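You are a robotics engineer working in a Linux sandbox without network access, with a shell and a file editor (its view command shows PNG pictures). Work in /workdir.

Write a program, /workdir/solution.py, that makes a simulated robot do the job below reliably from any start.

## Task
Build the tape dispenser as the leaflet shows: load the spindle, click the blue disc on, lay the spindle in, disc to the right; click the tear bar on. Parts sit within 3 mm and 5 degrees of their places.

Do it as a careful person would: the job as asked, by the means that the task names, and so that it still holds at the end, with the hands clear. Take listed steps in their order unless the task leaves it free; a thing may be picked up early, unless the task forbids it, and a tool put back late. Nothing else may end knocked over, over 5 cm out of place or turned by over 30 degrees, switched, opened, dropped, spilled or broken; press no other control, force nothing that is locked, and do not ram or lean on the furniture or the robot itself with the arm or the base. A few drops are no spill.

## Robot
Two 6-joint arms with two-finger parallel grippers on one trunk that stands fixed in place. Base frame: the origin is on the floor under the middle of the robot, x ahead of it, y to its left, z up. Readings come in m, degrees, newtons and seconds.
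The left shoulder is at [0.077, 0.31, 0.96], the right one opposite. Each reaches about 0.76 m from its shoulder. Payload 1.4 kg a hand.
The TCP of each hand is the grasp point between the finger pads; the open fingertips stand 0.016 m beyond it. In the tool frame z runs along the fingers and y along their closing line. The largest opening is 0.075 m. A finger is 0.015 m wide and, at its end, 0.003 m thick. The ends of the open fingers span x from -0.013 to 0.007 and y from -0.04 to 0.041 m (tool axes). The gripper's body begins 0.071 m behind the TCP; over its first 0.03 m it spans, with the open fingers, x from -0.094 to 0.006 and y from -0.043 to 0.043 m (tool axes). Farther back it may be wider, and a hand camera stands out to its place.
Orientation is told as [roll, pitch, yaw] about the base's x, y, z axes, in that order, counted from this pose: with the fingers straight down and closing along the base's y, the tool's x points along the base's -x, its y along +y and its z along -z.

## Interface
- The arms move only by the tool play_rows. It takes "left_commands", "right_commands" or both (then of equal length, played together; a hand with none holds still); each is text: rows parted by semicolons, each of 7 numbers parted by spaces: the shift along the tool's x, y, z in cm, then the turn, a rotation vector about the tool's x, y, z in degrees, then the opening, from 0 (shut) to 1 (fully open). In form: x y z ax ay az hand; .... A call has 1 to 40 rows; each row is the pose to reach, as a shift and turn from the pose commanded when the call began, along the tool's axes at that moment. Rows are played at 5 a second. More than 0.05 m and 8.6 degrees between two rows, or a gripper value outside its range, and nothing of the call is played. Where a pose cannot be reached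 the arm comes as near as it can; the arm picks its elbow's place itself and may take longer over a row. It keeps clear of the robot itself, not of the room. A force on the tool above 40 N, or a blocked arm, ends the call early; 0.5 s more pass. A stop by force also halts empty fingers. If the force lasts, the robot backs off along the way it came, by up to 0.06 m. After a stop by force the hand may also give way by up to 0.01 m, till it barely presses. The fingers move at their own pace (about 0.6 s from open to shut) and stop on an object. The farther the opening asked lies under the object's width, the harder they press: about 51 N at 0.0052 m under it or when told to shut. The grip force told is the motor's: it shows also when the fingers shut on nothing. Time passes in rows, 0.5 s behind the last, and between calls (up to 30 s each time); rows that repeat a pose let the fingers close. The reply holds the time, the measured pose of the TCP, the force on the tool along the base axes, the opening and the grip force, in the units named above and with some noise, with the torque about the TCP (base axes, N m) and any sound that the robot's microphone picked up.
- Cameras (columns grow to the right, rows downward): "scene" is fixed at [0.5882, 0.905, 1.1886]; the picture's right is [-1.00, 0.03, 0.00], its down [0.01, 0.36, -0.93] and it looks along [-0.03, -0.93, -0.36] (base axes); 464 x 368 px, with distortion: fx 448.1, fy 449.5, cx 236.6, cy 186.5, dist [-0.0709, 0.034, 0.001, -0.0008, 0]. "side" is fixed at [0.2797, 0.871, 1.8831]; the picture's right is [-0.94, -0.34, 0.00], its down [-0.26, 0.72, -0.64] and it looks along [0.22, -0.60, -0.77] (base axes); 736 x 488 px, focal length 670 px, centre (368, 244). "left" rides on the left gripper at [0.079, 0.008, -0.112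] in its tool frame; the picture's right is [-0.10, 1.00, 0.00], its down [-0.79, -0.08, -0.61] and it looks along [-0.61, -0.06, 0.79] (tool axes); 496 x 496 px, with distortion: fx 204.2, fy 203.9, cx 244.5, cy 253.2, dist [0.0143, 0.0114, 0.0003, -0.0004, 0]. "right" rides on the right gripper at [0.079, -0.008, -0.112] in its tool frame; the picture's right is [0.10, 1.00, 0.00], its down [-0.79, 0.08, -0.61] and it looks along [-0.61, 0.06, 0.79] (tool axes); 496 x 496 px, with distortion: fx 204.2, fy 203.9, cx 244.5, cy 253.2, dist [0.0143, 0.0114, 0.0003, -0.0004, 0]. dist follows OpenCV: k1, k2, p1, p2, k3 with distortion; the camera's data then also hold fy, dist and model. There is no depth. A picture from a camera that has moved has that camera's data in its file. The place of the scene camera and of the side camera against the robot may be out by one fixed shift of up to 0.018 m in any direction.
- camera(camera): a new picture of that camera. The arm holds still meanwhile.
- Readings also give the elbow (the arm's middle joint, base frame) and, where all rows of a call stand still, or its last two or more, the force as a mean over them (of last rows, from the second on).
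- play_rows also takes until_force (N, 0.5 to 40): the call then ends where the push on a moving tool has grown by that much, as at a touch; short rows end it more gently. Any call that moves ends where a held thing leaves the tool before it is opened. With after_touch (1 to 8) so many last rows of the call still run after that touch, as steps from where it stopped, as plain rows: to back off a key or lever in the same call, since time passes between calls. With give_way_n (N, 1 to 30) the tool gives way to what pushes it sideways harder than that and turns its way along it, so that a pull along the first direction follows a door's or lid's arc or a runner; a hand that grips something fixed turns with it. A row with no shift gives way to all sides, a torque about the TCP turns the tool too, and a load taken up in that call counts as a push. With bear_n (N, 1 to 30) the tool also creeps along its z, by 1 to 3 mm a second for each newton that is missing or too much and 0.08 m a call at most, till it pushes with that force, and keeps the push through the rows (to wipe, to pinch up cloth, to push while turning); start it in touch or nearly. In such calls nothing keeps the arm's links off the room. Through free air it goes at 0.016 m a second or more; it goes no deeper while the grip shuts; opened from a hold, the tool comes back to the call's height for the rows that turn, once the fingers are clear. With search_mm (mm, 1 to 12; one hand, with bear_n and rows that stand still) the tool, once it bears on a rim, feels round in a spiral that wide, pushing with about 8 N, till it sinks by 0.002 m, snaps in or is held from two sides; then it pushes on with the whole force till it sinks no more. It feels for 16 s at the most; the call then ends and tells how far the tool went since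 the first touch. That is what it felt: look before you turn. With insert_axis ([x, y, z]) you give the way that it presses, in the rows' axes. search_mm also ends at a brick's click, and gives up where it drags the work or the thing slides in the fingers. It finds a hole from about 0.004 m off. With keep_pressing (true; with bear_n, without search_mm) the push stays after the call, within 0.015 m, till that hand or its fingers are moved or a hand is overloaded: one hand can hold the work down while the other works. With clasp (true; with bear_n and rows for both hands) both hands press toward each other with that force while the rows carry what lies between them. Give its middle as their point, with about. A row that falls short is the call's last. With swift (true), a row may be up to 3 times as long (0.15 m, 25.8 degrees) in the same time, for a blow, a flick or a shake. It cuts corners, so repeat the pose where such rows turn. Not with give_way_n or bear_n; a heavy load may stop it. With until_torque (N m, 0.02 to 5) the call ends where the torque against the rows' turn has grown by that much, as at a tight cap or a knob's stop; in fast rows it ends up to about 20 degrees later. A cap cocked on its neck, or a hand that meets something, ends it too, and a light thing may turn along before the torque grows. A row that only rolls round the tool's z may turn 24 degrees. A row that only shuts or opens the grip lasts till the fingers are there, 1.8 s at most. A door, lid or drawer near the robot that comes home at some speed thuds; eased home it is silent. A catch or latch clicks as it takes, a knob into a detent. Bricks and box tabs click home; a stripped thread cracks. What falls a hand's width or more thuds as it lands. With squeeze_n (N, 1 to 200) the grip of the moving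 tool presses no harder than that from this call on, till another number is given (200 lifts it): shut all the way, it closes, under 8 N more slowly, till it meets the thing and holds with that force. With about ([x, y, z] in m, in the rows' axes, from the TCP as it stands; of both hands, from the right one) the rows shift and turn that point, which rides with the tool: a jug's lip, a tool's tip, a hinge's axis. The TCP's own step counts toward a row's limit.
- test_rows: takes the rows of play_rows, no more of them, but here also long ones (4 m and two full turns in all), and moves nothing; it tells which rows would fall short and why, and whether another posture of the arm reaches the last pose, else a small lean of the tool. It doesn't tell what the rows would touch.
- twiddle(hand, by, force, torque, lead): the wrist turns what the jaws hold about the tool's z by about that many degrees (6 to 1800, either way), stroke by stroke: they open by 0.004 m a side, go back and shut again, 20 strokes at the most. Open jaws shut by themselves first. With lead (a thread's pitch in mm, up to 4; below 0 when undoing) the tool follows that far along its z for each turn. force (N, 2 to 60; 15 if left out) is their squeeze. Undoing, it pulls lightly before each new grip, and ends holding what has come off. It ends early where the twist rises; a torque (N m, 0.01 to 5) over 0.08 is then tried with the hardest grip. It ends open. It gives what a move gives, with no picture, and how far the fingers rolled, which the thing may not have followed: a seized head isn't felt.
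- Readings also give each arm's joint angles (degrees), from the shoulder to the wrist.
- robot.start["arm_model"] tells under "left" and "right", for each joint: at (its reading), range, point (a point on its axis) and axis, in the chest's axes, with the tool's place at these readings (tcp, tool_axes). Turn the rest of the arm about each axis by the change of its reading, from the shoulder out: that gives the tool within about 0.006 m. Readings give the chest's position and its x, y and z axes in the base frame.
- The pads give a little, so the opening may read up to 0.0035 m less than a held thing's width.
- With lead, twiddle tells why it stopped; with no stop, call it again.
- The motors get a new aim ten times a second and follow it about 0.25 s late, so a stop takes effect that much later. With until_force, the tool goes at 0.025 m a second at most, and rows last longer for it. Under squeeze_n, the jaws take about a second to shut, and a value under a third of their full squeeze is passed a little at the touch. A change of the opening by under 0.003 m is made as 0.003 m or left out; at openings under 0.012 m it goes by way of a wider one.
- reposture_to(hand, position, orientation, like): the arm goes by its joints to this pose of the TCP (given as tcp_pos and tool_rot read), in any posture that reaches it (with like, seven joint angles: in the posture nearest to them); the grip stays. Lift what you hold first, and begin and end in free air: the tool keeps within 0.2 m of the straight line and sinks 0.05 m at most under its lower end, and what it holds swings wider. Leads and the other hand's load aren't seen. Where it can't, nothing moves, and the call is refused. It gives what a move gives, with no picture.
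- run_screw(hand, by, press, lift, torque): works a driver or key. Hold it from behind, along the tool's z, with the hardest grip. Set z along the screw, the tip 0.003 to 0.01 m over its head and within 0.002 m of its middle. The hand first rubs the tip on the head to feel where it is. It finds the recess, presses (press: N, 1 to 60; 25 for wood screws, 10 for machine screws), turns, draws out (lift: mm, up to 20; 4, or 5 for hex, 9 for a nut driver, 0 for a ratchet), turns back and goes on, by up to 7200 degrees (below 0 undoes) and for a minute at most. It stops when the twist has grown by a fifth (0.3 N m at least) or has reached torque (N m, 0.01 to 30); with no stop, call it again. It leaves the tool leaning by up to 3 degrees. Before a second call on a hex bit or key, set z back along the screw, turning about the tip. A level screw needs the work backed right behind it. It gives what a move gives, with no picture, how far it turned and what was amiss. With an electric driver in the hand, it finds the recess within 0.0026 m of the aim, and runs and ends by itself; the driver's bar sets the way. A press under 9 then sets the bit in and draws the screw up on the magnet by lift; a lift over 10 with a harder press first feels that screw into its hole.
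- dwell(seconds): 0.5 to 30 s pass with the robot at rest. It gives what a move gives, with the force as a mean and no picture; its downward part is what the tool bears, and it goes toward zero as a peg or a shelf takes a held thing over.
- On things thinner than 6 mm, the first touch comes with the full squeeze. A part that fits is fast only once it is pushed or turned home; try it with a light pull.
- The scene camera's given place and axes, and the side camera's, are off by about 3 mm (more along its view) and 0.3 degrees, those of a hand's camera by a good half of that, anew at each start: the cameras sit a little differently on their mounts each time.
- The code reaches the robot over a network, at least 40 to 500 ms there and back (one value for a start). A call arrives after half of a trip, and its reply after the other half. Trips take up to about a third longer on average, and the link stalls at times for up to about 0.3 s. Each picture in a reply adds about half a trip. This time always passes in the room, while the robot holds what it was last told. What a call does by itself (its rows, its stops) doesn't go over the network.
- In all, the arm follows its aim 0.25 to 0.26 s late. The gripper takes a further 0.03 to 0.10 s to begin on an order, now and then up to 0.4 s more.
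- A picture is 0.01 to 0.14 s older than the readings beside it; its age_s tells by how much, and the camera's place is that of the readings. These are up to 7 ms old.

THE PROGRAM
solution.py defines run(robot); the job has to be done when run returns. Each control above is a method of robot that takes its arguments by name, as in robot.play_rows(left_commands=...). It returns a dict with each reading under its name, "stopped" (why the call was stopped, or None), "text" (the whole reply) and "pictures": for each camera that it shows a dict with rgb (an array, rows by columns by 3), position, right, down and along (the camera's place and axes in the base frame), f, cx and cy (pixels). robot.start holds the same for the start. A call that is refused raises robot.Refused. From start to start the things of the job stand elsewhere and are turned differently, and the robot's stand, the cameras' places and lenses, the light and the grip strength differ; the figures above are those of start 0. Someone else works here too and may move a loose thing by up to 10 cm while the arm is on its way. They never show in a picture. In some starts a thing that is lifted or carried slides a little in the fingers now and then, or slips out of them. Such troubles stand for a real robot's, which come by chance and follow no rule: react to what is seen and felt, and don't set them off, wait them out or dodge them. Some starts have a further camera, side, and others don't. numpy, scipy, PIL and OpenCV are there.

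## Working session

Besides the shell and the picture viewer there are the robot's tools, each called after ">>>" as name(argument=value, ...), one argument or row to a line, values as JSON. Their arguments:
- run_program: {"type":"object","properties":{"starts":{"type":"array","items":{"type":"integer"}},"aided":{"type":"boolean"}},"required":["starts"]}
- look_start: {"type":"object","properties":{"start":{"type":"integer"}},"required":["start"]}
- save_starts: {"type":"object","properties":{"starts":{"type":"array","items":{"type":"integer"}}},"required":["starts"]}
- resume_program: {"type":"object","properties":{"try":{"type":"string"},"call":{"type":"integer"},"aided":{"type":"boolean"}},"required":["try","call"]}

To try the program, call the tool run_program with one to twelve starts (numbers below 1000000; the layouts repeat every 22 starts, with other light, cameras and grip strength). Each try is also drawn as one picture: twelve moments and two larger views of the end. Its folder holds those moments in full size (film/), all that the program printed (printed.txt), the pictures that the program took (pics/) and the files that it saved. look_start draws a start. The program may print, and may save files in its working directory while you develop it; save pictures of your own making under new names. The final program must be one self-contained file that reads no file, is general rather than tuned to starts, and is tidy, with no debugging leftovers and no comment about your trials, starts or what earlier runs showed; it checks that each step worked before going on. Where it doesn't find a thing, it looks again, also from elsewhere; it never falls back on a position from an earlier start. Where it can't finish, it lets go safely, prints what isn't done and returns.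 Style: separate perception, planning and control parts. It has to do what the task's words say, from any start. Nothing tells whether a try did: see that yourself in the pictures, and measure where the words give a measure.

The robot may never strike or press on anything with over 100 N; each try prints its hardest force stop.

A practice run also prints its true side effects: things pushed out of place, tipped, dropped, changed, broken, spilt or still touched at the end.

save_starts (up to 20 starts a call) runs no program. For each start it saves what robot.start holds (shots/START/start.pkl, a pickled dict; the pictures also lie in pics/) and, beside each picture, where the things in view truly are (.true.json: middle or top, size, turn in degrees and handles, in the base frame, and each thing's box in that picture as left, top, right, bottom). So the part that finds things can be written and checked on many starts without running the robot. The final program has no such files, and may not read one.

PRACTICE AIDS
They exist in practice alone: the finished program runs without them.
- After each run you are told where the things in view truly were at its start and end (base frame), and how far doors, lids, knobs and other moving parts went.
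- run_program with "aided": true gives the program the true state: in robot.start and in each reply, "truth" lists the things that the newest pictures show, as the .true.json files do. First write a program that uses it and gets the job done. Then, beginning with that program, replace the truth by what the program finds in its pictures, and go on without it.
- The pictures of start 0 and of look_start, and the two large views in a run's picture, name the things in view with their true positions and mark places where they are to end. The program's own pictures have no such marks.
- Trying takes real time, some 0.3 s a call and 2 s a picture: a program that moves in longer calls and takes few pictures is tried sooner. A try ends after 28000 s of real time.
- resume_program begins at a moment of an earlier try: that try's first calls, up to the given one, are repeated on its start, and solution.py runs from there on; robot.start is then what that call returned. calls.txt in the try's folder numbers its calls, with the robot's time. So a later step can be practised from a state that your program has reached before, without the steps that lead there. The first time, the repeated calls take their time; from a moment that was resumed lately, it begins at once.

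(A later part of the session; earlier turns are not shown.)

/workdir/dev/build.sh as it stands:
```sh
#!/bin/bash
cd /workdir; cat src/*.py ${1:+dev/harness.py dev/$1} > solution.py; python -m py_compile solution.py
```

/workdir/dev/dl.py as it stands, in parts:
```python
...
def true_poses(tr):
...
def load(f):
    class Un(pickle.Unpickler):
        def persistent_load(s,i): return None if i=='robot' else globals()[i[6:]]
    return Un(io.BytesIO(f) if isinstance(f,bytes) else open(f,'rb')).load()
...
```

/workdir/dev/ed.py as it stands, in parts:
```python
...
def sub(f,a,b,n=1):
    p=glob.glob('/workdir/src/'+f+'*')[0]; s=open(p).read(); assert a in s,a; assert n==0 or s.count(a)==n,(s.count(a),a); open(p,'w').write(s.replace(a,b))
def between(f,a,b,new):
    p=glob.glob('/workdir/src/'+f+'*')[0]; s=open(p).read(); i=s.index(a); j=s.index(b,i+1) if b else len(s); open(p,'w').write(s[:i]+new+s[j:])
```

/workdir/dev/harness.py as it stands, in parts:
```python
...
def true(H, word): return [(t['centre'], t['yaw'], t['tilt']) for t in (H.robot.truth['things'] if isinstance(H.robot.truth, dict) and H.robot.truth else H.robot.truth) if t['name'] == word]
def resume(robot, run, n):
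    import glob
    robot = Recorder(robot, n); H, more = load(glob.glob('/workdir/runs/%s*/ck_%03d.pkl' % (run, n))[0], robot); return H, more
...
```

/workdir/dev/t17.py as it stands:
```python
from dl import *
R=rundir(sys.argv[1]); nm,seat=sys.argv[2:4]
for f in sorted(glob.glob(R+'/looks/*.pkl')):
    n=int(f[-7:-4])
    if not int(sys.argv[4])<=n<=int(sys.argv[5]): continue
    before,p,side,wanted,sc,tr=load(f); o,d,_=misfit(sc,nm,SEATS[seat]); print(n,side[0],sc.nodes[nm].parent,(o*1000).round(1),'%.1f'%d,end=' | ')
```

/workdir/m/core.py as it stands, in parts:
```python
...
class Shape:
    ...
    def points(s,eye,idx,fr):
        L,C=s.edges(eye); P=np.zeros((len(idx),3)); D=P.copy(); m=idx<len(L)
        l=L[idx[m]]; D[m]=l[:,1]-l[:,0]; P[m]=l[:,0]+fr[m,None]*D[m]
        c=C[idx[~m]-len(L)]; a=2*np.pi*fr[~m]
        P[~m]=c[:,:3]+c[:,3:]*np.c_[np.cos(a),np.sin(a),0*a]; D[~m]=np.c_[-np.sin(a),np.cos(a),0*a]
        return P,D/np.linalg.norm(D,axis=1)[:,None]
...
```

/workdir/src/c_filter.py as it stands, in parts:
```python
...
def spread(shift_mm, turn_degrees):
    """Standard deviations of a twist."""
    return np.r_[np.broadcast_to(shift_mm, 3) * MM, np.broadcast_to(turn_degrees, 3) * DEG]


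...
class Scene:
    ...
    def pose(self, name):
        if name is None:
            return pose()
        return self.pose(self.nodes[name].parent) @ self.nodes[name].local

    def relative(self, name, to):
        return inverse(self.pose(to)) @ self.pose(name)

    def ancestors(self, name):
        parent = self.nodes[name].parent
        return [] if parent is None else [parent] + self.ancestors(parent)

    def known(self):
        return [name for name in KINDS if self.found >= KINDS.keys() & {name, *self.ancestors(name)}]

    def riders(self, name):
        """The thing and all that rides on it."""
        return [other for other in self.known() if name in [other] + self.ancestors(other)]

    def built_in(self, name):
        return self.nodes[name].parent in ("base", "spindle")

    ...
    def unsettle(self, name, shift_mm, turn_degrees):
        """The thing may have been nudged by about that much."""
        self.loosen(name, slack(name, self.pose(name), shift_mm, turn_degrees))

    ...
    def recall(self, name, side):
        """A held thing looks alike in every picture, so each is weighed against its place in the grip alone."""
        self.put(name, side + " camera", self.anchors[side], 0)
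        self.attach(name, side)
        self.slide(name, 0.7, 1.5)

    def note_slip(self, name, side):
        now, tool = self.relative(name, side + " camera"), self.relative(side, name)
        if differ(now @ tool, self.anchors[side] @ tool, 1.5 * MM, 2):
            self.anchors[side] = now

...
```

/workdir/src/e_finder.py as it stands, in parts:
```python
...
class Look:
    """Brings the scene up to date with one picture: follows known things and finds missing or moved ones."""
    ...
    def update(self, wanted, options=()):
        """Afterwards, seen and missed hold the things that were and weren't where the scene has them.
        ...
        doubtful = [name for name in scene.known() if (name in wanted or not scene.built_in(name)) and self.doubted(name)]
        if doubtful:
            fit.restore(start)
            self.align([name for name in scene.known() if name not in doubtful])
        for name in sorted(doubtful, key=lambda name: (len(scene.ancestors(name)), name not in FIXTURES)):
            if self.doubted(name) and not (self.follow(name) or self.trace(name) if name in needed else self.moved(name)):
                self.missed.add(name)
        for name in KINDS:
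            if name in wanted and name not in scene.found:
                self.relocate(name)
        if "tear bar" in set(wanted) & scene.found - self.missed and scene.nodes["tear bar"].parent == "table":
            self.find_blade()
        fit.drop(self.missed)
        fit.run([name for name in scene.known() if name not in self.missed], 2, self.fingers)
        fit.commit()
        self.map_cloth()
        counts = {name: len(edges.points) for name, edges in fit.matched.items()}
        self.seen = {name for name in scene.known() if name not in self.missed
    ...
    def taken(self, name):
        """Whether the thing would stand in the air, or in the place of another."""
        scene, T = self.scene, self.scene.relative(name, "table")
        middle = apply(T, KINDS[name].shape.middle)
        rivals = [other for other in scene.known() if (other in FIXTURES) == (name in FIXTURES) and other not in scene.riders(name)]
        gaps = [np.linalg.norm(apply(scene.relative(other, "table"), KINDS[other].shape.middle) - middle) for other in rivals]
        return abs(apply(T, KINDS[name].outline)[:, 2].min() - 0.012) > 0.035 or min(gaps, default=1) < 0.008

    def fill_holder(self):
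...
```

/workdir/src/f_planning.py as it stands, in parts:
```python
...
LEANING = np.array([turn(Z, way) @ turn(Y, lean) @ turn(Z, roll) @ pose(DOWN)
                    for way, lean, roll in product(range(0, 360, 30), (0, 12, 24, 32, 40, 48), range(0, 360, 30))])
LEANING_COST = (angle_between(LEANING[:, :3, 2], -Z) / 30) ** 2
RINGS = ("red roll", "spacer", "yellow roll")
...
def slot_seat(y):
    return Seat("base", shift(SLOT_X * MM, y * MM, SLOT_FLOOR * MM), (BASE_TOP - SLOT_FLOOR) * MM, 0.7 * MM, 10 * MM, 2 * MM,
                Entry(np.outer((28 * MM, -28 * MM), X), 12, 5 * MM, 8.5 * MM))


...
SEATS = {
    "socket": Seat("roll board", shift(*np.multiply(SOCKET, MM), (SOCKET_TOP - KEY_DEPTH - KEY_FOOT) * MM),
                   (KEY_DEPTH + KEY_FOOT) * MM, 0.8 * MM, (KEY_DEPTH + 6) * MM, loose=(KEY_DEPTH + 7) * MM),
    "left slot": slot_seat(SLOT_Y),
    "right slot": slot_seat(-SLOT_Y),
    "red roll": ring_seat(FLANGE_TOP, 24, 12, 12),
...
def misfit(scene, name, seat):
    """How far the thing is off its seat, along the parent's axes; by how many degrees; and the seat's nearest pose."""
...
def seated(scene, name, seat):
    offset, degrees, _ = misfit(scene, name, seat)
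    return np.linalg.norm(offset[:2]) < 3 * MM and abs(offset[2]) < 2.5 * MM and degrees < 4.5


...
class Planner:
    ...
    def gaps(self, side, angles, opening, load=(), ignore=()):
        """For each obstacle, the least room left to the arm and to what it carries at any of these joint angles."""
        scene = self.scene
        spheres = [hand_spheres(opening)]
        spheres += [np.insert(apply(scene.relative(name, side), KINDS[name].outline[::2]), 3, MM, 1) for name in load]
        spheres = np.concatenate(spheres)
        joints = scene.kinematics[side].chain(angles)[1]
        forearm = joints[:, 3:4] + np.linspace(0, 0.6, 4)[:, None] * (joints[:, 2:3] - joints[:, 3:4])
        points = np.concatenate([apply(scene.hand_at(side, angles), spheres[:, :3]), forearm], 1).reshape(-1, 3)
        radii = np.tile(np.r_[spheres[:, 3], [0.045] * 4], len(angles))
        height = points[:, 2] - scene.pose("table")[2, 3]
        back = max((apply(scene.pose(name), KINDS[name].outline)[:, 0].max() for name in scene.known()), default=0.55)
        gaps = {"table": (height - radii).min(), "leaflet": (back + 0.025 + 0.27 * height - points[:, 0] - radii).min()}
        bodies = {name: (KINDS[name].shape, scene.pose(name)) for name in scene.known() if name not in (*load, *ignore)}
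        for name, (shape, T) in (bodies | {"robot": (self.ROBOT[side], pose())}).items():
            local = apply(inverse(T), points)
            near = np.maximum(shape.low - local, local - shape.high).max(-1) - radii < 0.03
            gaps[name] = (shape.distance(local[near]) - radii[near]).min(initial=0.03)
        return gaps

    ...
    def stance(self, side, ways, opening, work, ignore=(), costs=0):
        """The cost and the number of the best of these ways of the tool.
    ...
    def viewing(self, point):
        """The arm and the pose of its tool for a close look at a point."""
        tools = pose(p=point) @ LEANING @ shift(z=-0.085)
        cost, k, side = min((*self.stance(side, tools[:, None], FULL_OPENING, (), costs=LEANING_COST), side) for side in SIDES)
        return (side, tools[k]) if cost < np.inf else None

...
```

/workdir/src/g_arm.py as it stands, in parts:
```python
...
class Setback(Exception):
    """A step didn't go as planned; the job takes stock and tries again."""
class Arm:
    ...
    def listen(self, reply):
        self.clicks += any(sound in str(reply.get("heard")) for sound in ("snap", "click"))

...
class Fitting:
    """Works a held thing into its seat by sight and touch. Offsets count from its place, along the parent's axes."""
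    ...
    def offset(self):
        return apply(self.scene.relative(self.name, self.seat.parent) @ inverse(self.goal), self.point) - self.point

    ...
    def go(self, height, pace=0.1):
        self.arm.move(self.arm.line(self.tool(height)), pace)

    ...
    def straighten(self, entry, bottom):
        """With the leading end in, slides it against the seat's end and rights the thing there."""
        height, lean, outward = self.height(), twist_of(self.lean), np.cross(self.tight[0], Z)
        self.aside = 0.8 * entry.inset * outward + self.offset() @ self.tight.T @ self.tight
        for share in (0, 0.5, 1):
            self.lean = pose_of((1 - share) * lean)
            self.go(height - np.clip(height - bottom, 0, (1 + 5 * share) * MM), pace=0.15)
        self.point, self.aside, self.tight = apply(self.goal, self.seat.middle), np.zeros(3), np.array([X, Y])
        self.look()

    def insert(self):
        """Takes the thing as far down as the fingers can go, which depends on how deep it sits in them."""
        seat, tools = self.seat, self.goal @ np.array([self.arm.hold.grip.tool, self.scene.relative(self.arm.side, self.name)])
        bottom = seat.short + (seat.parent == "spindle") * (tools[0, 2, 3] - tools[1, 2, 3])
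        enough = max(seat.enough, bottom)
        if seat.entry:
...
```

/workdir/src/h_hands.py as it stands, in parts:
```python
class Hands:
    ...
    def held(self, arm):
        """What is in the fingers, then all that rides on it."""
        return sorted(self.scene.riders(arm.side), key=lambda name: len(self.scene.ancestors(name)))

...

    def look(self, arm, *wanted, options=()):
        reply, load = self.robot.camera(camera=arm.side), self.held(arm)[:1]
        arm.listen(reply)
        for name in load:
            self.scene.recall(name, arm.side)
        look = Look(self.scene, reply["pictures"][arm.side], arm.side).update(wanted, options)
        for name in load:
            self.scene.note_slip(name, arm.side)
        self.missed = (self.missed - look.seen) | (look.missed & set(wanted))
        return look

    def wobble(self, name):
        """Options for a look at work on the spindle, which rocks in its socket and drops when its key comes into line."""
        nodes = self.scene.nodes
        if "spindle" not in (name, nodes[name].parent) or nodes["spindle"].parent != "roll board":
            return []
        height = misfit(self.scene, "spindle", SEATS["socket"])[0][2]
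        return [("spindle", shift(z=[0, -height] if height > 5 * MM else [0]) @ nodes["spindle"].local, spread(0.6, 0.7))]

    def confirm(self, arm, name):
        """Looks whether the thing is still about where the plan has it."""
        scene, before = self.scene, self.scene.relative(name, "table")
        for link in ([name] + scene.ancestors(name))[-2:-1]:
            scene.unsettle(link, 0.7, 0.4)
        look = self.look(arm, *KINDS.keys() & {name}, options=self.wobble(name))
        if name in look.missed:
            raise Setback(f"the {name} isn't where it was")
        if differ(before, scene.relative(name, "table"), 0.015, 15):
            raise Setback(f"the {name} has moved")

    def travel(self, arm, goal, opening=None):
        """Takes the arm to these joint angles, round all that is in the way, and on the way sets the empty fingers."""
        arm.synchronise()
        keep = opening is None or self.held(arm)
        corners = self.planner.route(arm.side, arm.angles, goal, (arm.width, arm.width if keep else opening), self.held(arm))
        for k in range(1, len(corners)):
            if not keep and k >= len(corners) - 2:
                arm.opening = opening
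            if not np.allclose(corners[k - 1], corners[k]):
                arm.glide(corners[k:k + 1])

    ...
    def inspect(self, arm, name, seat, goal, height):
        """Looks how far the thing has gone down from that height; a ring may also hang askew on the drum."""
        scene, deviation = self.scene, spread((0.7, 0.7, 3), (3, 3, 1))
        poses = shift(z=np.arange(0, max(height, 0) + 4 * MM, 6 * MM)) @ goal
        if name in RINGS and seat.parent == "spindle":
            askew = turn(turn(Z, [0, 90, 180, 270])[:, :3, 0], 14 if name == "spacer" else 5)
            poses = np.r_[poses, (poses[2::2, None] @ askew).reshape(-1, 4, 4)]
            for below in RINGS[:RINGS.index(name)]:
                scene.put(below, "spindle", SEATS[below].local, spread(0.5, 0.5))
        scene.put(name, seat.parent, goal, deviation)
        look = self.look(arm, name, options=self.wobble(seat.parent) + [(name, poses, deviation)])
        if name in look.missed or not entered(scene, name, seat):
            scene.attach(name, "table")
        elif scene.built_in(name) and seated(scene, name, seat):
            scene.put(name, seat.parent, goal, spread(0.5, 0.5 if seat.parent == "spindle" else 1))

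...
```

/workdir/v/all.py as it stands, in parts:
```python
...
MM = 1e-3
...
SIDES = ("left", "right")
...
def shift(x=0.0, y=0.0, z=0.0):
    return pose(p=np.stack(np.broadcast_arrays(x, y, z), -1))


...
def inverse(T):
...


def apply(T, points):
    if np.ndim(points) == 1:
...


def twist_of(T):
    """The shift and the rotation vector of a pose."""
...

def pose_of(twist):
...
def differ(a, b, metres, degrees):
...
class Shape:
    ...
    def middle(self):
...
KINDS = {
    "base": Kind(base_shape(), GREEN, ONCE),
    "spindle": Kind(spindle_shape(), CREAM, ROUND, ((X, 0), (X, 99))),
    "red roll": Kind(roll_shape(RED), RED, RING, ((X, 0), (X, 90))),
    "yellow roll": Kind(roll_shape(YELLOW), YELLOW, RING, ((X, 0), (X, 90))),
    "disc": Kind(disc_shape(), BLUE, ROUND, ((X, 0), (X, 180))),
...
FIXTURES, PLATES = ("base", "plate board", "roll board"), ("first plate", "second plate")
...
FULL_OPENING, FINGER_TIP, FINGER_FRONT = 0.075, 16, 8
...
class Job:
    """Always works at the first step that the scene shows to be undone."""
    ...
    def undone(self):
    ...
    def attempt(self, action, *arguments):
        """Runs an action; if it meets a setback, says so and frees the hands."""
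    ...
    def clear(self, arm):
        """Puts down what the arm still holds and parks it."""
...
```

View /workdir/v/a.png

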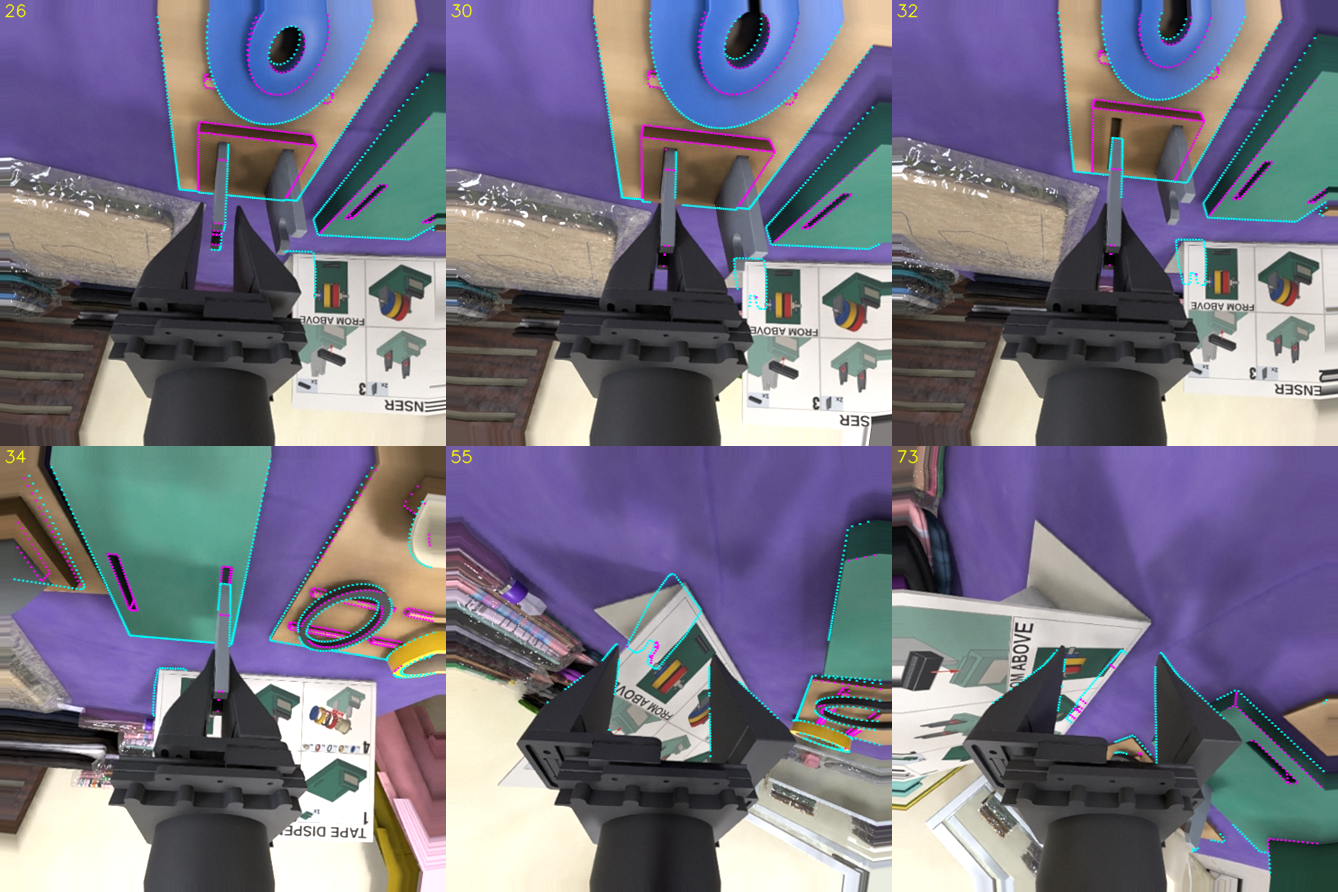

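```bash
cd /workdir/dev; export OMP_NUM_THREADS=1 OPENBLAS_NUM_THREADS=1; head -12 ../runs/030_start33/dev.txt | cut -c1-150; python t17.py 030_start33 "first plate" "right slot" 0 22; echo; cat ../src/d_vision.py; sed -n 215,270p ../src/b_models.py
```

```text
  5 look l 6.6s   
  8 look r 2.7s   
 11 look l 2.0s  MISSED {'second plate'} 
 14 look r 1.1s   
 17 look l 1.8s  MISSED {'plate board'} 
 20 look r 2.5s   
 22 look r 2.7s tear bar 68/0.85  true-est [6.4 0.1 0.6] low 750 tilt 12/12
CHECKPOINT 22 STEP left slot #0 t=73s
PLAN second plate right cost 0.5 pitch 20 w 8 
 24 look r 2.0s second plate 51/0.87  true-est [6.7 1.1 0.7] low 758 tilt 0/0
 26 look r 2.3s second plate 47/0.81  true-est [6.8 1.2 0.7] low 758 tilt 0/0
 30 look r 2.5s second plate 21/0.87 MISSED {'first plate'} true-est [6.2 1.7 0. ] low 758 tilt 0/0
5 l table [183.   27.3  -5. ] 79.2 | 8 r table [203.1  13.2 -18.6] 79.8 | 11 l table [202.6  13.2 -17.9] 80.9 | 14 r table [201.   13.6 -18.2] 81.6 | 17 l table [198.7  13.7 -16.9] 81.0 | 20 r table [198.7  13.7 -17. ] 81.0 | 22 r table [198.7  13.7 -16.9] 80.9 | 


# Ranges of log(red / green), log(blue / green) and log(green), after balancing the picture on the cloth.
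COLOUR_RANGES = {
    CLOTH: ((0.08, 0.33), (0.36, 0.9), (0, 6)),
    WOOD: ((0.125, 0.38), (-0.6, -0.195), (0, 6)),
    GREEN: ((-2, -0.27), (-0.45, 0.12), (0, 6)),
    BLUE: ((-2, -0.08), (0.25, 1.2), (0, 6)),
    RED: ((0.36, 3), (-0.35, 0.3), (0, 6)),
    YELLOW: ((0.0, 0.5), (-4, -0.55), (0, 6)),
    CREAM: ((-0.04, 0.125), (-0.26, -0.02), (4.45, 6)),
    BLACK: ((-0.16, 0.16), (-0.2, 0.22), (0, 4.8)),
    GREY: ((-0.22, 0.1), (-0.12, 0.22), (3.7, 5.5)),
    STEEL: ((-0.15, 0.13), (-0.23, 0.2), (4.2, 6)),
    HAND: ((-0.12, 0.12), (-0.17, 0.17), (0, 5)),
}
RED_SHEEN = (0.14, 0.5), (-0.11, 0.1), (4.9, 6)
BLACK_SHADE = (-0.1, 0.24), (0, 0.5), (0, 3.62)
CLOTH_RGB = np.array([96, 78, 136], "f4")


def colour_maps(rgb):
    """For each pixel and each colour, how well they agree (0 to 1)."""

    def features(image):
        logs = np.log(np.maximum(image, 0) + 6)
        return logs[..., 0] - logs[..., 1], logs[..., 2] - logs[..., 1], logs[..., 1]

    def agreement(values, ranges):
        depth = np.min([np.minimum(v - low, high - v) for v, (low, high) in zip(values, ranges)], 0)
        return np.clip(depth / 0.04 + 0.5, 0, 1)

    smooth = cv2.GaussianBlur(rgb, (0, 0), 0.7)
    cloth = agreement(features(smooth), COLOUR_RANGES[CLOTH]) > 0.5
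    if cloth.sum() > 2000:
        gain = CLOTH_RGB / np.median(smooth[cloth], 0)
        smooth = smooth * gain / gain[1]
    values = features(smooth)
    maps = np.stack([agreement(values, COLOUR_RANGES[colour]) for colour in range(HAND + 1)], -1).astype("f4")
    maps[..., RED] = np.maximum(maps[..., RED], agreement(values, RED_SHEEN))
    maps[..., BLACK] = np.maximum(maps[..., BLACK], agreement(values, BLACK_SHADE))
    maps[..., CLOTH] *= 1 - maps[..., BLACK]
    return maps


class View:
    """An undistorted picture of a hand camera. Points and rays are in the camera's axes."""

    def __init__(self, picture, side, scene):
        self.side, self.camera = side, side + " camera"
        self.focal = np.array([picture["f"], picture.get("fy", picture["f"])])
        self.centre = np.array([picture["cx"], picture["cy"]])
        self.size = np.array(picture["rgb"].shape[1::-1])
        matrix = np.r_[np.c_[np.diag(self.focal), self.centre], [Z]]
        maps = cv2.initUndistortRectifyMap(matrix, np.array(picture.get("dist", np.zeros(5)), float), None, matrix,
                                           tuple(self.size), cv2.CV_32FC1)
        self.rgb = cv2.remap(picture["rgb"].astype("f4"), *maps, cv2.INTER_CUBIC, borderMode=cv2.BORDER_REPLICATE)
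        self.colours = colour_maps(self.rgb)
        self.hands = {hand: hand_shape(scene.opening[hand], hand) for hand in SIDES}
        self.beyond = ~self.shows(np.stack(maps, -1), 3)
        self.hidden = self.beyond | self.render([(self.hands[side], scene.relative(side, self.camera))])

    def project(self, points):
        return points[..., :2] / np.maximum(points[..., 2:], 1e-3) * self.focal + self.centre

    def rays(self, pixels):
        return unit(np.c_[(pixels - self.centre) / self.focal, np.ones(len(pixels))])

    def shows(self, pixels, border=0):
        return ((pixels >= border) & (pixels <= self.size - 1 - border)).all(-1)

    def lookup(self, image, pixels):
        column, row = np.moveaxis(np.clip(np.round(pixels), 0, self.size - 1).astype(int), -1, 0)
        return image[row, column]

    def cast(self, bodies, rays):
        """The range, the colour and the body's number where each ray first meets one of the bodies."""
        ranges, colours, owners = np.full(len(rays), FAR), np.full(len(rays), CLOTH), np.full(len(rays), -1)
        for number, (shape, T) in enumerate(bodies):
            middle = T[:3, :3] @ shape.middle + T[:3, 3]
            outside = middle @ middle - shape.radius**2
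            near = np.flatnonzero(rays @ middle > (np.sqrt(outside) if outside > 0 else -FAR))
            if len(near):
                reach, colour = shape.cast(-T[:3, 3] @ T[:3, :3], rays[near] @ T[:3, :3])
                first = reach < ranges[near]
                ranges[near[first]], colours[near[first]], owners[near[first]] = reach[first], colour[first], number
        return ranges, colours, owners

    def render(self, bodies, step=3):
        """A mask of the pixels that the bodies cover."""
        rows, columns = np.mgrid[1:self.size[1]:step, 1:self.size[0]:step]
        covered = self.cast(bodies, self.rays(np.c_[columns.ravel(), rows.ravel()]))[2] >= 0
        mask = np.kron(covered.reshape(rows.shape), np.ones((step, step), bool))
        return np.pad(mask, (0, step), "edge")[:self.size[1], :self.size[0]]


class Edges:
    """Points on the edges of one frame's shape, with the places in the picture that may belong to each."""

    def __init__(self, name, points, pixels, normals, behind, ahead, outward):
        self.name, self.points, self.pixels, self.normals = name, points, pixels, normals
        self.behind, self.ahead, self.outward = behind, ahead, outward
        self.places = self.merits = self.width = None

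    def keep(self, chosen):
        fields = self.points, self.pixels, self.normals, self.behind, self.ahead, self.outward
        return Edges(self.name, *(field[chosen] for field in fields))

    def search(self, view, reach, avoid):
        """Looks along each normal for steps in the picture, best with the expected colours on either side."""
        steps = np.arange(-reach - 3, reach + 3.01, 0.5)
        grid = (self.pixels[:, None] + steps[:, None] * self.normals[:, None]).astype("f4")
        along = (self.normals[:, None, ::-1] * (1, -1)).astype("f4")
        profile = sum(cv2.remap(view.rgb, grid + k * along, None, cv2.INTER_CUBIC, borderMode=cv2.BORDER_REPLICATE)
                      for k in (-1, 0, 1)) / 3
        slope, expected, peak = np.zeros((3,) + profile.shape[:2])
        slope[:, 2:-2] = np.linalg.norm(profile[:, 4:] + profile[:, 3:-1] - profile[:, 1:-3] - profile[:, :-4], axis=2) / 3
        colours, each = view.lookup(view.colours, grid), np.arange(len(grid))
        behind, ahead = colours[each, :, self.behind], colours[each, :, self.ahead]
        change = np.maximum(behind[:, :-8] - behind[:, 8:], 0) + np.maximum(ahead[:, 8:] - ahead[:, :-8], 0)
        crease = np.maximum(behind[:, :-8], behind[:, 8:]) / 2
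        expected[:, 4:-4] = np.where((self.behind != self.ahead)[:, None], change**2 / 4, crease) + 0.02
        peak[:, 6:-6] = (slope[:, 6:-6] >= slope[:, 5:-7]) & (slope[:, 6:-6] > slope[:, 7:-5])
        merit = peak * expected * slope**2 / (slope**2 + 64) * ~view.lookup(avoid, grid)
        best = np.clip(np.argsort(-merit, 1)[:, :4], 1, len(steps) - 2)
        before, at, after = (slope[each[:, None], best + k] for k in (-1, 0, 1))
        fraction = np.clip(0.5 * (before - after) / np.minimum(before - 2 * at + after, -1e-6), -0.5, 0.5)
        self.places = steps[best] + fraction / 2 + np.sum(self.normals * self.pixels, 1)[:, None]
        self.merits = merit[each[:, None], best]
        return self

    def pull(self, pixels, width):
        """How far each point is drawn along its normal, and how surely (0 to 1)."""
        gaps = self.places - np.sum(self.normals * pixels, 1)[:, None]
        weights = self.merits * np.exp(-0.5 * (gaps / width) ** 2)
        total = weights.sum(1)
        return (weights * gaps).sum(1) / (total + 1e-12), total / (total + 0.1)


class Fit:
    """Fits the scene to the edges in one picture. The filter's covariance changes only at commit."""

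    STAGES = ((30, (14, 10, 7, 5)), (10, (5, 3.5, 2.5, 1.8)), (3, (1.4, 1.0, 0.7, 0.7)))
    FINGERS = finger_outline()

    def __init__(self, scene, view):
        self.scene, self.view, self.matched = scene, view, {}
        self.moved = np.zeros(len(scene.covariance))
        self.information = np.zeros_like(scene.covariance)

    def save(self):
        return self.scene.save(), self.moved.copy(), dict(self.matched)

    def restore(self, saved):
        self.scene.restore(saved[0])
        self.moved, self.matched = saved[1].copy(), dict(saved[2])

    def put(self, name, parent, local, deviation):
        self.scene.put(name, parent, local, deviation)
        self.moved[self.scene.nodes[name].slot] = 0

    def bodies(self):
        scene, view = self.scene, self.view
        shapes = {name: KINDS[name].shape for name in scene.known()} | view.hands
        return {name: (shape, scene.relative(name, view.camera)) for name, shape in shapes.items()}

    def in_picture(self, shape, T, spacing):
        """A shape's edge points within the picture: in its own axes, as pixels, their normals and ranges."""
        eye = -T[:3, 3] @ T[:3, :3]
        points, directions = shape.edges(spacing * np.linalg.norm(eye - shape.middle) / self.view.focal[0], eye)
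        seen = apply(T, points)
        pixels = self.view.project(seen)
        along = self.view.project(apply(T, points + 1e-4 * directions)) - pixels + 1e-12
        good = (seen[:, 2] > 0.03) & self.view.shows(pixels, 4) & ~self.view.lookup(self.view.beyond, pixels)
        return points[good], pixels[good], unit(along[good, ::-1] * (1, -1)), np.linalg.norm(seen[good], axis=1)

    def edges(self, name, bodies, creases):
        """The thing's edges that should be in sight."""
        points, pixels, normals, ranges = self.in_picture(*bodies[name], 3)
        beside = pixels + np.multiply.outer((-0.02, 0.02, -1.5, 1.5, -3.5, 3.5), normals)
        hits = self.view.cast(list(bodies.values()), self.view.rays(beside.reshape(-1, 2)))
        reach, colours, owners = (field.reshape(6, -1) for field in hits)
        seen = (reach[:2].max(0) > ranges - 0.4 * MM) & (np.abs(reach[:2] - ranges).min(0) < MM)
        own = owners == list(bodies).index(name)
        plain = (colours[2:] == colours[2]).all(0)
        outline = (colours[0] != colours[1]) & (colours[2] != colours[3])
        useful = (colours[2:4] != HAND).all(0) & (outline | (plain & creases))
        edges = Edges(name, points, pixels, normals, colours[2], colours[3], 1.0 * own[2] - own[3])
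        return edges.keep(seen & useful)

    def finger_edges(self):
        points, directions = self.FINGERS.edges(2 * MM)
        T = self.scene.relative(self.view.side, self.view.camera)
        pixels = self.view.project(apply(T, points))
        normals = unit((self.view.project(apply(T, points + 1e-4 * directions)) - pixels)[:, ::-1] * (1, -1))
        ahead = self.view.lookup(self.view.colours, pixels + 6 * normals).argmax(1)
        edges = Edges(self.view.side, points, pixels, normals, np.full(len(points), HAND), ahead, np.ones(len(points)))
        return edges.keep(ahead <= CREAM)

    def equations(self, edges):
        """What the edges say on the twist of their frame against the camera."""
        T = self.scene.relative(edges.name, self.view.camera)
        seen = apply(T, edges.points)
        gaps, sureness = edges.pull(self.view.project(seen), edges.width)
        scaled = edges.normals * self.view.focal / seen[:, 2:]
        slope = np.c_[scaled, -np.sum(scaled * seen[:, :2], 1) / seen[:, 2]] @ T[:3, :3]
        rows = np.c_[slope, np.cross(edges.points, slope), edges.outward, edges.outward * np.linalg.norm(slope, axis=1)]
        weights = sureness / (edges.width**2 * (1 + sureness.sum() / 100))
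        matrix, vector = rows.T @ (rows * weights[:, None]), rows.T @ (weights * gaps)
        # An outline may look wider or narrower all round by a fraction of a pixel, and be so by a fraction of a mm.
        share = matrix[:6, 6:] @ np.linalg.inv(matrix[6:, 6:] + np.diag([0.3**-2, (0.2 * MM) ** -2]))
        return matrix[:6, :6] - share @ matrix[6:, :6], vector[:6] - share @ vector[6:]

    def solve(self, active, widths):
        scene = self.scene
        rows = {name: scene.sensitivity(name, self.view.camera) for name in self.matched}
        for width in widths:
            for edges in active:
                edges.width = width
            self.information, pull = np.zeros_like(scene.covariance), np.zeros_like(self.moved)
            for name, edges in self.matched.items():
                matrix, vector = self.equations(edges)
                self.information += rows[name].T @ matrix @ rows[name]
                pull += rows[name].T @ vector
            moved = np.linalg.solve(np.eye(len(pull)) + scene.covariance @ self.information,
                                    scene.covariance @ (pull + self.information @ self.moved))
            scene.nudge(moved - self.moved)
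            self.moved = moved

    def run(self, names, first_stage=1, fingers=False):
        """Draws these things onto their edges, from coarse to fine. What was matched before keeps its say."""
        view = self.view
        for reach, widths in self.STAGES[first_stage:]:
            bodies = self.bodies()
            active = [self.edges(name, bodies, creases=reach < 5) for name in names]
            active = [edges.search(view, reach, view.hidden) for edges in active if len(edges.points) > 5]
            if fingers and len((edges := self.finger_edges()).points) > 20:
                active.append(edges.search(view, min(reach, 10), view.beyond))
            self.drop(names)
            self.matched |= {edges.name: edges for edges in active}
            self.solve(active, widths)

    def drop(self, names):
        self.matched = {name: edges for name, edges in self.matched.items() if name not in names}

    def support(self, names, creases=False):
        """For each edge point of these things that should be in sight, how surely it is there."""
        bodies, sure = self.bodies(), [np.zeros(0)]
        for edges in (self.edges(name, bodies, creases) for name in names):
            if len(edges.points):
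                sureness = edges.search(self.view, 3, self.view.hidden).pull(edges.pixels, 0.8)[1]
                inward = -np.where(edges.outward < 0, -1, 1)[:, None] * edges.normals
                own, each = np.where(edges.outward < 0, edges.ahead, edges.behind), np.arange(len(sureness))
                colour = [self.view.lookup(self.view.colours, edges.pixels + k * inward)[each, own] for k in (1, 2, 3)]
                sure.append(sureness * (0.3 + 0.7 * np.max(colour, 0)))
        return np.concatenate(sure)

    def commit(self):
        covariance = self.scene.covariance
        covariance = np.linalg.solve(np.eye(len(covariance)) + covariance @ self.information, covariance)
        self.scene.covariance = (covariance + covariance.T) / 2
    "plate board": Kind(plate_board_shape(), WOOD, ONCE),
    "first plate": PLATE,
    "second plate": PLATE,
    "spacer": Kind(Shape().cylinder(92, -5, 5, BLACK).cylinder(76, -5, 5), BLACK, RING),
    "tear bar": Kind(bar_shape(), BLACK, TWICE, ((Y, 0), (Y, 90))),
}
BAR_AXIS = shift(z=BAR_TOP / 2 * MM)
FIXTURES, PLATES = ("base", "plate board", "roll board"), ("first plate", "second plate")

# A finger from its tip up, in mm along the tool's z: how thick it is, and the x of its far edge.
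FULL_OPENING, FINGER_TIP, FINGER_FRONT = 0.075, 16, 8
FINGER_BACK = np.array([(16, 3), (-10, 6), (-17, 8), (-54, 24)])
FINGER_EDGE = np.array([(16, -6), (2, -13), (-21, -29), (-48, -50), (-63, -62)])
# The two lines that bound an open finger in its own camera's picture (x, y beyond the gripping face, z).
FINGER_OUTLINE = (
    [(10.35, 19.74, -52), (10.1, 15.94, -42), (9.86, 12.01, -32), (9.66, 8.92, -24), (9.49, 6.12, -17),
     (9.31, 4.65, -10), (9.01, 2.85, 2), (8.86, 1.96, 8), (8.72, 0.46, 14)],
    [(-5.5, 0.09, 15), (-8.5, -0.33, 9), (-12, -0.93, 2), (-19.4, -0.85, -8), (-29, -0.49, -21), (-50, 0.21, -48)],
)


def finger_profile(table, z):
    return np.interp(-z, -table[:, 0], table[:, 1])


def hand_shape(opening, side):
    """What the hand hides from the cameras, a little enlarged."""
    shape, half = Shape(), opening / 2 / MM
    section = [(9, 6, 18), (-9, 6, 18), (9, 27, -52), (-58, 27, -52), (9, 27, -76), (-72, 27, -76)]
    for k in (-1, 1):
        shape.add(Polytope([(x, k * (half + y), z) for x, back, z in section for y in (-2, back)]), HAND)
    shape.box(-15, SIGN[side] * (half - 17), 48, 42, -78, -62, HAND, edges=False)
    return shape.box(-44, 0, 106, 90, -92, -73, HAND, edges=False).box(-44, 0, 64, 64, -200, -92, HAND, edges=False)


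def finger_outline():
    """The open fingers' outline, each line drawn so that its normal points away from the finger."""
    shape = Shape()
    for k in (-1, 1):
        for line in FINGER_OUTLINE:
            path = ((np.array(line) + 37.45 * Y) * (1, k, 1))[::-k] * MM
            shape.lines += list(np.stack([path[:-1], path[1:]], 1))
    return shape


@lru_cache
def hand_spheres(opening):
    """The hand as spheres (x, y, z, radius) for clearance checks."""
    half, spheres = opening / 2 / MM, []
    for z in (16, 12, 8, 4, 0, -5, -11, -18, -26, -35, -45, -55, -65):
        far, slack = finger_profile(FINGER_EDGE, z), max(0, -z / 20)
        for x in np.linspace(far, FINGER_FRONT, 2 + int((FINGER_FRONT - far) / (5 - z / 6))):
            spheres += [(x, k * (half + y), z, slack) for k in (-1, 1) for y in (0, finger_profile(FINGER_BACK, z))]
    spheres += [(x, y, -78, 13) for x in np.linspace(-84, -4, 6) for y in np.linspace(-36, 36, 5)]
    spheres += [(-44, 0, z, 38) for z in (-115, -140, -166)] + [(84, 0, -120, 26), (45, 0, -125, 24), (10, 0, -120, 24)]
    return np.array(spheres) * MM
```

```bash
cd /workdir/dev; export OMP_NUM_THREADS=1 OPENBLAS_NUM_THREADS=1; cat > /tmp/q.py <<'E'
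from dl import *
import json
for s in range(22):
    f=glob.glob(f'/workdir/shots/{s}/pics/*scene*.true.json')+glob.glob(f'/workdir/shots/{s}/*scene*.true.json')
    tr={}
    for g in glob.glob(f'/workdir/shots/{s}/**/*.true.json',recursive=True):
        j=json.load(open(g)); j=j['things'] if isinstance(j,dict) else j
        for t in j: tr[(t['name'],round(t['centre'][1],3))]=t
    P=true_poses(list(tr.values()))
    back=max(apply(P[n][0],KINDS[n].outline)[:,0].max() for n in FIXTURES if n in P)
    lf=[t for t in tr.values() if 'leaf' in t['name'] or 'instruc' in t['name']]
    pl=[apply(inverse(P['plate board'][0]),P[n][0][:3,3])*1000 for n in PLATES if n in P]
    print(s,'back %.3f'%back,[(t['centre'],t['size']) for t in lf],'bar',P['tear bar'][0][:2,3].round(2),np.round(pl)[:,:2].ravel())
E
python /tmp/q.py 2>&1 || (cp /tmp/q.py q.py; python q.py)
```

```text
Traceback (most recent call last):
  File "/tmp/q.py", line 1, in <module>
    from dl import *
ModuleNotFoundError: No module named 'dl'
0 back 0.625 [] bar [ 0.37 -0.22] [ 70.  28.  70. -28.]
1 back 0.641 [] bar [ 0.3  -0.15] [ 70.  28.  70. -28.]
2 back 0.527 [([0.711, 0.219, 0.883], [0.42, 0.193, 0.265])] bar [ 0.23 -0.19] [ 70.  29.  71. -27.]
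3 back 0.548 [([0.721, 0.177, 0.883], [0.42, 0.193, 0.265])] bar [ 0.26 -0.24] [ 70.  28.  70. -28.]
4 back 0.653 [] bar [ 0.27 -0.19] [ 70.  28.  70. -28.]
5 back 0.580 [] bar [ 0.32 -0.2 ] [ 70.  28.  70. -28.]
6 back 0.654 [] bar [ 0.34 -0.27] [ 70.  28.  70. -28.]
7 back 0.593 [] bar [ 0.29 -0.25] [ 70.  28.  70. -28.]
8 back 0.660 [] bar [ 0.36 -0.41] [ 70.  28.  70. -28.]
9 back 0.607 [] bar [ 0.3  -0.27] [ 70.  28.  70. -28.]
10 back 0.545 [] bar [ 0.34 -0.15] [ 70.  28.  70. -28.]
11 back 0.582 [] bar [ 0.29 -0.29] [ 70.  28.  70. -28.]Traceback (most recent call last):
  File "/workdir/dev/q.py", line 12, in <module>
    pl=[apply(inverse(P['plate board'][0]),P[n][0][:3,3])*1000 for n in PLATES if n in P]
                      ~^^^^^^^^^^^^^^^
KeyError: 'plate board'
```

```bash
cd /workdir; cp -r src m/src_030; cat dev/ed.py; cat > /tmp/e.py <<'E'
sub('src/g_arm.py', '''        """With the leading end in, slides it against the seat's end and rights the thing there."""
        height, lean, outward = self.height(), twist_of(self.lean), np.cross(self.tight[0], Z)
        self.aside = 0.8 * entry.inset * outward + self.offset() @ self.tight.T @ self.tight
        for share in (0, 0.5, 1):
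            self.lean = pose_of((1 - share) * lean)
            self.go(height - np.clip(height - bottom, 0, (1 + 5 * share) * MM), pace=0.15)
''', '''        """With the leading end in, slides it against the seat's end and rights the thing there.

        If the trailing end lands on the rim, the thing is pushed on under light pressure till that end drops in.
        """
        first, lean, outward = self.height(), twist_of(self.lean), np.cross(self.tight[0], Z)
        across = self.offset() @ self.tight.T @ self.tight
        for share in (1, 0.65, 0.3, 0):
            self.lean = pose_of(share * lean)
            for push in (1, 1.6):
                self.aside = push * entry.inset * outward + across
                self.go(max(np.clip(first, self.height() - 2.5 * MM, self.height() - MM), bottom), pace=0.15)
                if self.height() < first + self.CLOSE:
                    break
''')
sub('src/f_planning.py', '12, 5 * MM, 8.5 * MM))', '11, 5 * MM, 6.5 * MM))')
sub('src/f_planning.py', '''        back = max((apply(scene.pose(name), KINDS[name].outline)[:, 0].max() for name in scene.known()), default=0.55)
        gaps = {"table": (height - radii).min(), "leaflet": (back + 0.025 + 0.27 * height - points[:, 0] - radii).min()}
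''', '''        gaps = {"table": (height - radii).min(), "leaflet": (scene.back() + 0.025 + 0.27 * height - points[:, 0] - radii).min()}
''')
sub('src/f_planning.py', '''        """The arm and the pose of its tool for a close look at a point."""
        tools = pose(p=point) @ LEANING @ shift(z=-0.085)
        cost, k, side = min((*self.stance(side, tools[:, None], FULL_OPENING, (), costs=LEANING_COST), side) for side in SIDES)
''', '''        """An empty hand and its pose for a close look at a point."""
        tools, empty = pose(p=point) @ LEANING @ shift(z=-0.085), [side for side in SIDES if not self.scene.riders(side)]
        views = [(*self.stance(side, tools[:, None], FULL_OPENING, (), costs=LEANING_COST), side) for side in empty]
        cost, k, side = min(views, default=(np.inf, 0, None))
''')
sub('src/c_filter.py', '''    def built_in(self, name):''', '''    def back(self):
        """The x at which the work ends; the leaflet stands behind it."""
        return max((apply(self.pose(name), KINDS[name].outline)[:, 0].max() for name in self.found.intersection(FIXTURES)), default=0.55)

    def built_in(self, name):''')
sub('src/e_finder.py', '''            if name in wanted and name not in scene.found:
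''', '''            if name in wanted and name not in scene.found and (name not in PLATES or "plate board" in scene.found):
''')
sub('src/e_finder.py', '''        """Whether the thing would stand in the air, or in the place of another."""''', '''        """Whether the thing would stand in the air, in the place of another, or in that of the leaflet."""''')
sub('src/e_finder.py', '''        return abs(apply(T, KINDS[name].outline)[:, 2].min() - 0.012) > 0.035 or min(gaps, default=1) < 0.008
''', '''        afloat = abs(apply(T, KINDS[name].outline)[:, 2].min() - 0.012) > 0.035
        return afloat or min(gaps, default=1) < 0.008 or middle[0] > scene.back() + 0.04
''')
between('src/h_hands.py', '    def look(self, arm, *wanted', '    def travel(', '''    def look(self, arm, *wanted, options=()):
        reply, load = self.robot.camera(camera=arm.side), self.held(arm)[:1]
        arm.listen(reply)
        for name in load:
            self.scene.recall(name, arm.side)
        look = Look(self.scene, reply["pictures"][arm.side], arm.side).update(wanted, [*self.wobble(wanted), *options])
        for name in load:
            self.scene.note_slip(name, arm.side)
        self.missed = (self.missed - look.seen) | (look.missed & set(wanted))
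        return look

    def wobble(self, wanted):
        """Options for a look at the standing spindle, which rocks. It may have dropped home, and so may its rings."""
        scene, loaded = self.scene, self.scene.riders("spindle")
        if scene.nodes["spindle"].parent != "roll board" or not set(wanted) & set(loaded):
            return []
        height = misfit(scene, "spindle", SEATS["socket"])[0][2]
        options = [("spindle", shift(z=[0, -height] if height > 5 * MM else [0]) @ scene.nodes["spindle"].local, spread(0.6, 0.7))]
        hanging = [name for name in RINGS if name in loaded and not seated(scene, name, SEATS[name])]
        return options + [(name, [scene.nodes[name].local, SEATS[name].local], spread(0.7, 1.5)) for name in hanging]

    def confirm(self, arm, name):
        """Looks whether the thing is still about where the plan has it."""
        scene, before = self.scene, self.scene.relative(name, "table")
        for link in ([name] + scene.ancestors(name))[-2:-1]:
            scene.unsettle(link, 0.7, 0.4)
        if name in self.look(arm, *KINDS.keys() & {name}).missed:
            raise Setback(f"the {name} isn't where it was")
        if differ(before, scene.relative(name, "table"), 0.015, 15):
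            raise Setback(f"the {name} has moved")

''')
sub('src/h_hands.py', 'options=self.wobble(seat.parent) + [(name, poses, deviation)])', 'options=[(name, poses, deviation)])')
E
python dev/ed.py; cat > dev/res.py <<'E'
def run(robot):
    import glob
    Job.ATTEMPTS = 7; Fitting.TRIES = 7
    for line in open('/workdir/dev/target.txt'):
        r, n, count = line.split(); n = int(n)
        t = [float(l.split()[1]) for l in open('/workdir/runs/%s/calls.txt' % r) if l.split()[0] == str(n)][0]
        if abs(t - robot.start['time_s']) < 3: break
    else: print('no checkpoint', robot.start['time_s']); return
    H, more = resume(robot, r, n); J = more['job']; J.attempts.clear()
    try:
        for _ in range(int(count)):
            if u := J.undone(): J.attempts[u[0]] += 1; J.attempt(J.advance, u[0])
    except Exception: _tb.print_exc()
    print(r, n, 'undone', J.undone())
E
printf '030_start24 90 1\n030_start43 110 1\n030_start22 168 3\n030_start31 179 2\n' > dev/target.txt; grep -h "^90 \|^110 \|^168 \|^179 " runs/030_start{24,43,22,31}/calls.txt | tr '\n' ';'; dev/build.sh res.py; grep -n "def between" -A6 dev/ed.py | head
```

```text
import glob
def sub(f,a,b,n=1):
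    p=glob.glob('/workdir/src/'+f+'*')[0]; s=open(p).read(); assert a in s,a; assert n==0 or s.count(a)==n,(s.count(a),a); open(p,'w').write(s.replace(a,b))
def between(f,a,b,new):
    p=glob.glob('/workdir/src/'+f+'*')[0]; s=open(p).read(); i=s.index(a); j=s.index(b,i+1) if b else len(s); open(p,'w').write(s[:i]+new+s[j:])
90 169.9 s play_rows;110 202.2 s camera;168 303.6 s camera;179 329.9 s play_rows;90 167.4 s play_rows;110 199.2 s play_rows;168 290.7 s play_rows;179 317.8 s play_rows;90 184.7 s play_rows;110 218.8 s play_rows;168 323.9 s camera;179 345.6 s play_rows;90 170.0 s play_rows;110 202.7 s play_rows;168 304.3 s camera;179 319.4 s camera;4:def between(f,a,b,new):
5-    p=glob.glob('/workdir/src/'+f+'*')[0]; s=open(p).read(); i=s.index(a); j=s.index(b,i+1) if b else len(s); open(p,'w').write(s[:i]+new+s[j:])
```

```bash
cd /workdir; sed -i "s#'src/\([a-z]\)_[a-z]*.py'#'\1'#" /tmp/e.py; sed -i '1i import sys; sys.path.insert(0,"/workdir/dev"); from ed import *' /tmp/e.py; python /tmp/e.py && diff -r src m/src_030 | grep -c '^[<>]'; dev/build.sh res.py; python -c "import ast;ast.parse(open('solution.py').read())"
```

```text
63
```

>>> resume_program(
  try="030_start24",
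  call=90,
  aided=true,
)

```text
start 24: the program ran to its end; ended at 209 s after 26 calls; force stops 0; side effects: none; picture: runs/031_start24/film.png
truly, at the start (base frame, m): dispenser base middle [0.413, 0.04, 0.798], turned -84.0 degrees; side plate middle [0.45, -0.137, 0.804], turned -93.0 degrees; side plate middle [0.447, -0.193, 0.804], turned -93.0 degrees; tape spindle middle [0.297, 0.199, 0.827], turned -82.0 degrees; red tape roll middle [0.333, 0.387, 0.772], turned -149.0 degrees; yellow tape roll middle [0.464, 0.326, 0.778], turned -89.0 degrees; spacer ring middle [0.466, 0.206, 0.771], turned -89.0 degrees; blue end disc middle [0.359, -0.161, 0.773], turned -93.0 degrees; tear bar middle [0.241, -0.186, 0.759], turned -93.0 degrees; tape roll board middle [0.4, 0.265, 0.772], turned -89.0 degrees; side plate board middle [0.379, -0.162, 0.762], turned -93.0 degrees; tape dispenser leaflet middle [0.712, 0.219, 0.883], turned -87.0 degrees
truly, at the end (base frame, m): dispenser base middle [0.413, 0.04, 0.798], turned -84.0 degrees; side plate middle [0.45, -0.138, 0.804], turned -93.0 degrees; side plate middle [0.443, 0.092, 0.808], turned -84.0 degrees; tape spindle middle [0.34, 0.204, 0.837], turned -66.0 degrees; red tape roll middle [0.333, 0.387, 0.772], turned -149.0 degrees; yellow tape roll middle [0.464, 0.326, 0.778], turned -89.0 degrees; spacer ring middle [0.466, 0.206, 0.771], turned -89.0 degrees; blue end disc middle [0.359, -0.161, 0.773], turned -93.0 degrees; tear bar middle [0.241, -0.186, 0.759], turned -93.0 degrees; tape roll board middle [0.4, 0.265, 0.772], turned -89.0 degrees; side plate board middle [0.379, -0.162, 0.762], turned -93.0 degrees; tape dispenser leaflet middle [0.712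, 0.219, 0.883], turned -87.0 degrees
030_start24 90 undone ['right slot', 'red roll', 'spacer', 'yellow roll', 'boss', 'notches', 'ridge']
```

>>> resume_program(
  try="030_start43",
  call=110,
  aided=true,
)

```text
start 43: the program ran to its end; ended at 232 s after 23 calls; force stops 0; side effects: none; picture: runs/032_start43/film.png
truly, at the start (base frame, m): dispenser base middle [0.473, 0.038, 0.798], turned -81.0 degrees; side plate middle [0.435, -0.142, 0.804], turned -90.0 degrees; side plate middle [0.435, -0.198, 0.804], turned -90.0 degrees; tape spindle middle [0.283, 0.16, 0.827], turned -99.0 degrees; red tape roll middle [0.293, 0.296, 0.774], turned 117.0 degrees; yellow tape roll middle [0.475, 0.403, 0.771], turned -28.0 degrees; spacer ring middle [0.465, 0.2, 0.771], turned -90.0 degrees; blue end disc middle [0.256, -0.222, 0.765], turned 146.0 degrees; tear bar middle [0.237, -0.082, 0.759], turned -147.0 degrees; tape roll board middle [0.4, 0.26, 0.772], turned -90.0 degrees; side plate board middle [0.365, -0.17, 0.762], turned -90.0 degrees; tape dispenser leaflet middle [0.745, 0.202, 0.883], turned -80.0 degrees
truly, at the end (base frame, m): dispenser base middle [0.473, 0.038, 0.798], turned -81.0 degrees; side plate middle [0.516, -0.004, 0.808], turned -80.0 degrees; side plate middle [0.5, 0.092, 0.808], turned -81.0 degrees; tape spindle middle [0.34, 0.2, 0.837], turned -86.0 degrees; red tape roll middle [0.293, 0.296, 0.774], turned 117.0 degrees; yellow tape roll middle [0.475, 0.403, 0.771], turned -28.0 degrees; spacer ring middle [0.465, 0.2, 0.771], turned -90.0 degrees; blue end disc middle [0.256, -0.222, 0.765], turned 146.0 degrees; tear bar middle [0.237, -0.082, 0.759], turned -147.0 degrees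; side plate board middle [0.365, -0.17, 0.762], turned -90.0 degrees; tape roll board middle [0.4, 0.26, 0.772], turned -90.0 degrees; tape dispenser leaflet middle [0.745, 0.202, 0.883], turned -80.0 degrees
030_start43 110 undone ['red roll', 'spacer', 'yellow roll', 'boss', 'notches', 'ridge']
```

>>> resume_program(
  try="030_start22",
  call=168,
  aided=true,
)

```text
start 22: the program ran to its end; ended at 512 s after 106 calls; force stops 0; side effects: none; picture: runs/033_start22/film.png
truly, at the start (base frame, m): dispenser base middle [0.514, -0.053, 0.798], turned -92.0 degrees; side plate middle [0.535, -0.192, 0.804], turned -90.0 degrees; side plate middle [0.535, -0.248, 0.804], turned -90.0 degrees; tape spindle middle [0.441, 0.104, 0.827], turned 88.0 degrees; red tape roll middle [0.433, 0.326, 0.773], turned -178.0 degrees; yellow tape roll middle [0.575, 0.317, 0.774], turned -59.0 degrees; spacer ring middle [0.565, 0.15, 0.771], turned -90.0 degrees; blue end disc middle [0.445, -0.22, 0.773], turned -90.0 degrees; tear bar middle [0.37, -0.22, 0.765], turned -90.0 degrees; side plate board middle [0.465, -0.22, 0.762], turned -90.0 degrees; tape roll board middle [0.5, 0.21, 0.772], turned -90.0 degrees
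truly, at the end (base frame, m): dispenser base middle [0.514, -0.053, 0.798], turned -92.0 degrees; side plate middle [0.548, -0.103, 0.808], turned -92.0 degrees; side plate middle [0.551, -0.006, 0.808], turned -92.0 degrees; tape spindle middle [0.55, -0.055, 0.838], turned -2.0 degrees; red tape roll middle [0.55, -0.037, 0.837], turned -2.0 degrees; yellow tape roll middle [0.549, -0.071, 0.837], turned 178.0 degrees; spacer ring middle [0.55, -0.054, 0.837], turned 178.0 degrees; blue end disc middle [0.549, -0.091, 0.838], turned 178.0 degrees; tear bar middle [0.37, -0.22, 0.765], turned -90.0 degrees; side plate board middle [0.465, -0.22, 0.762], turned -90.0 degrees; tape roll board middle [0.5, 0.21, 0.772], turned -90.0 degrees; bagged beige trousers middle [0.752, -0.473, 0.779], turned -103.0 degrees; folded sarong middle [0.753, -0.474, 0.759], turned -103.0 degrees; open laundry bag middle [0.765, -0.477, 0.771]
030_start22 168 undone ['ridge']
```

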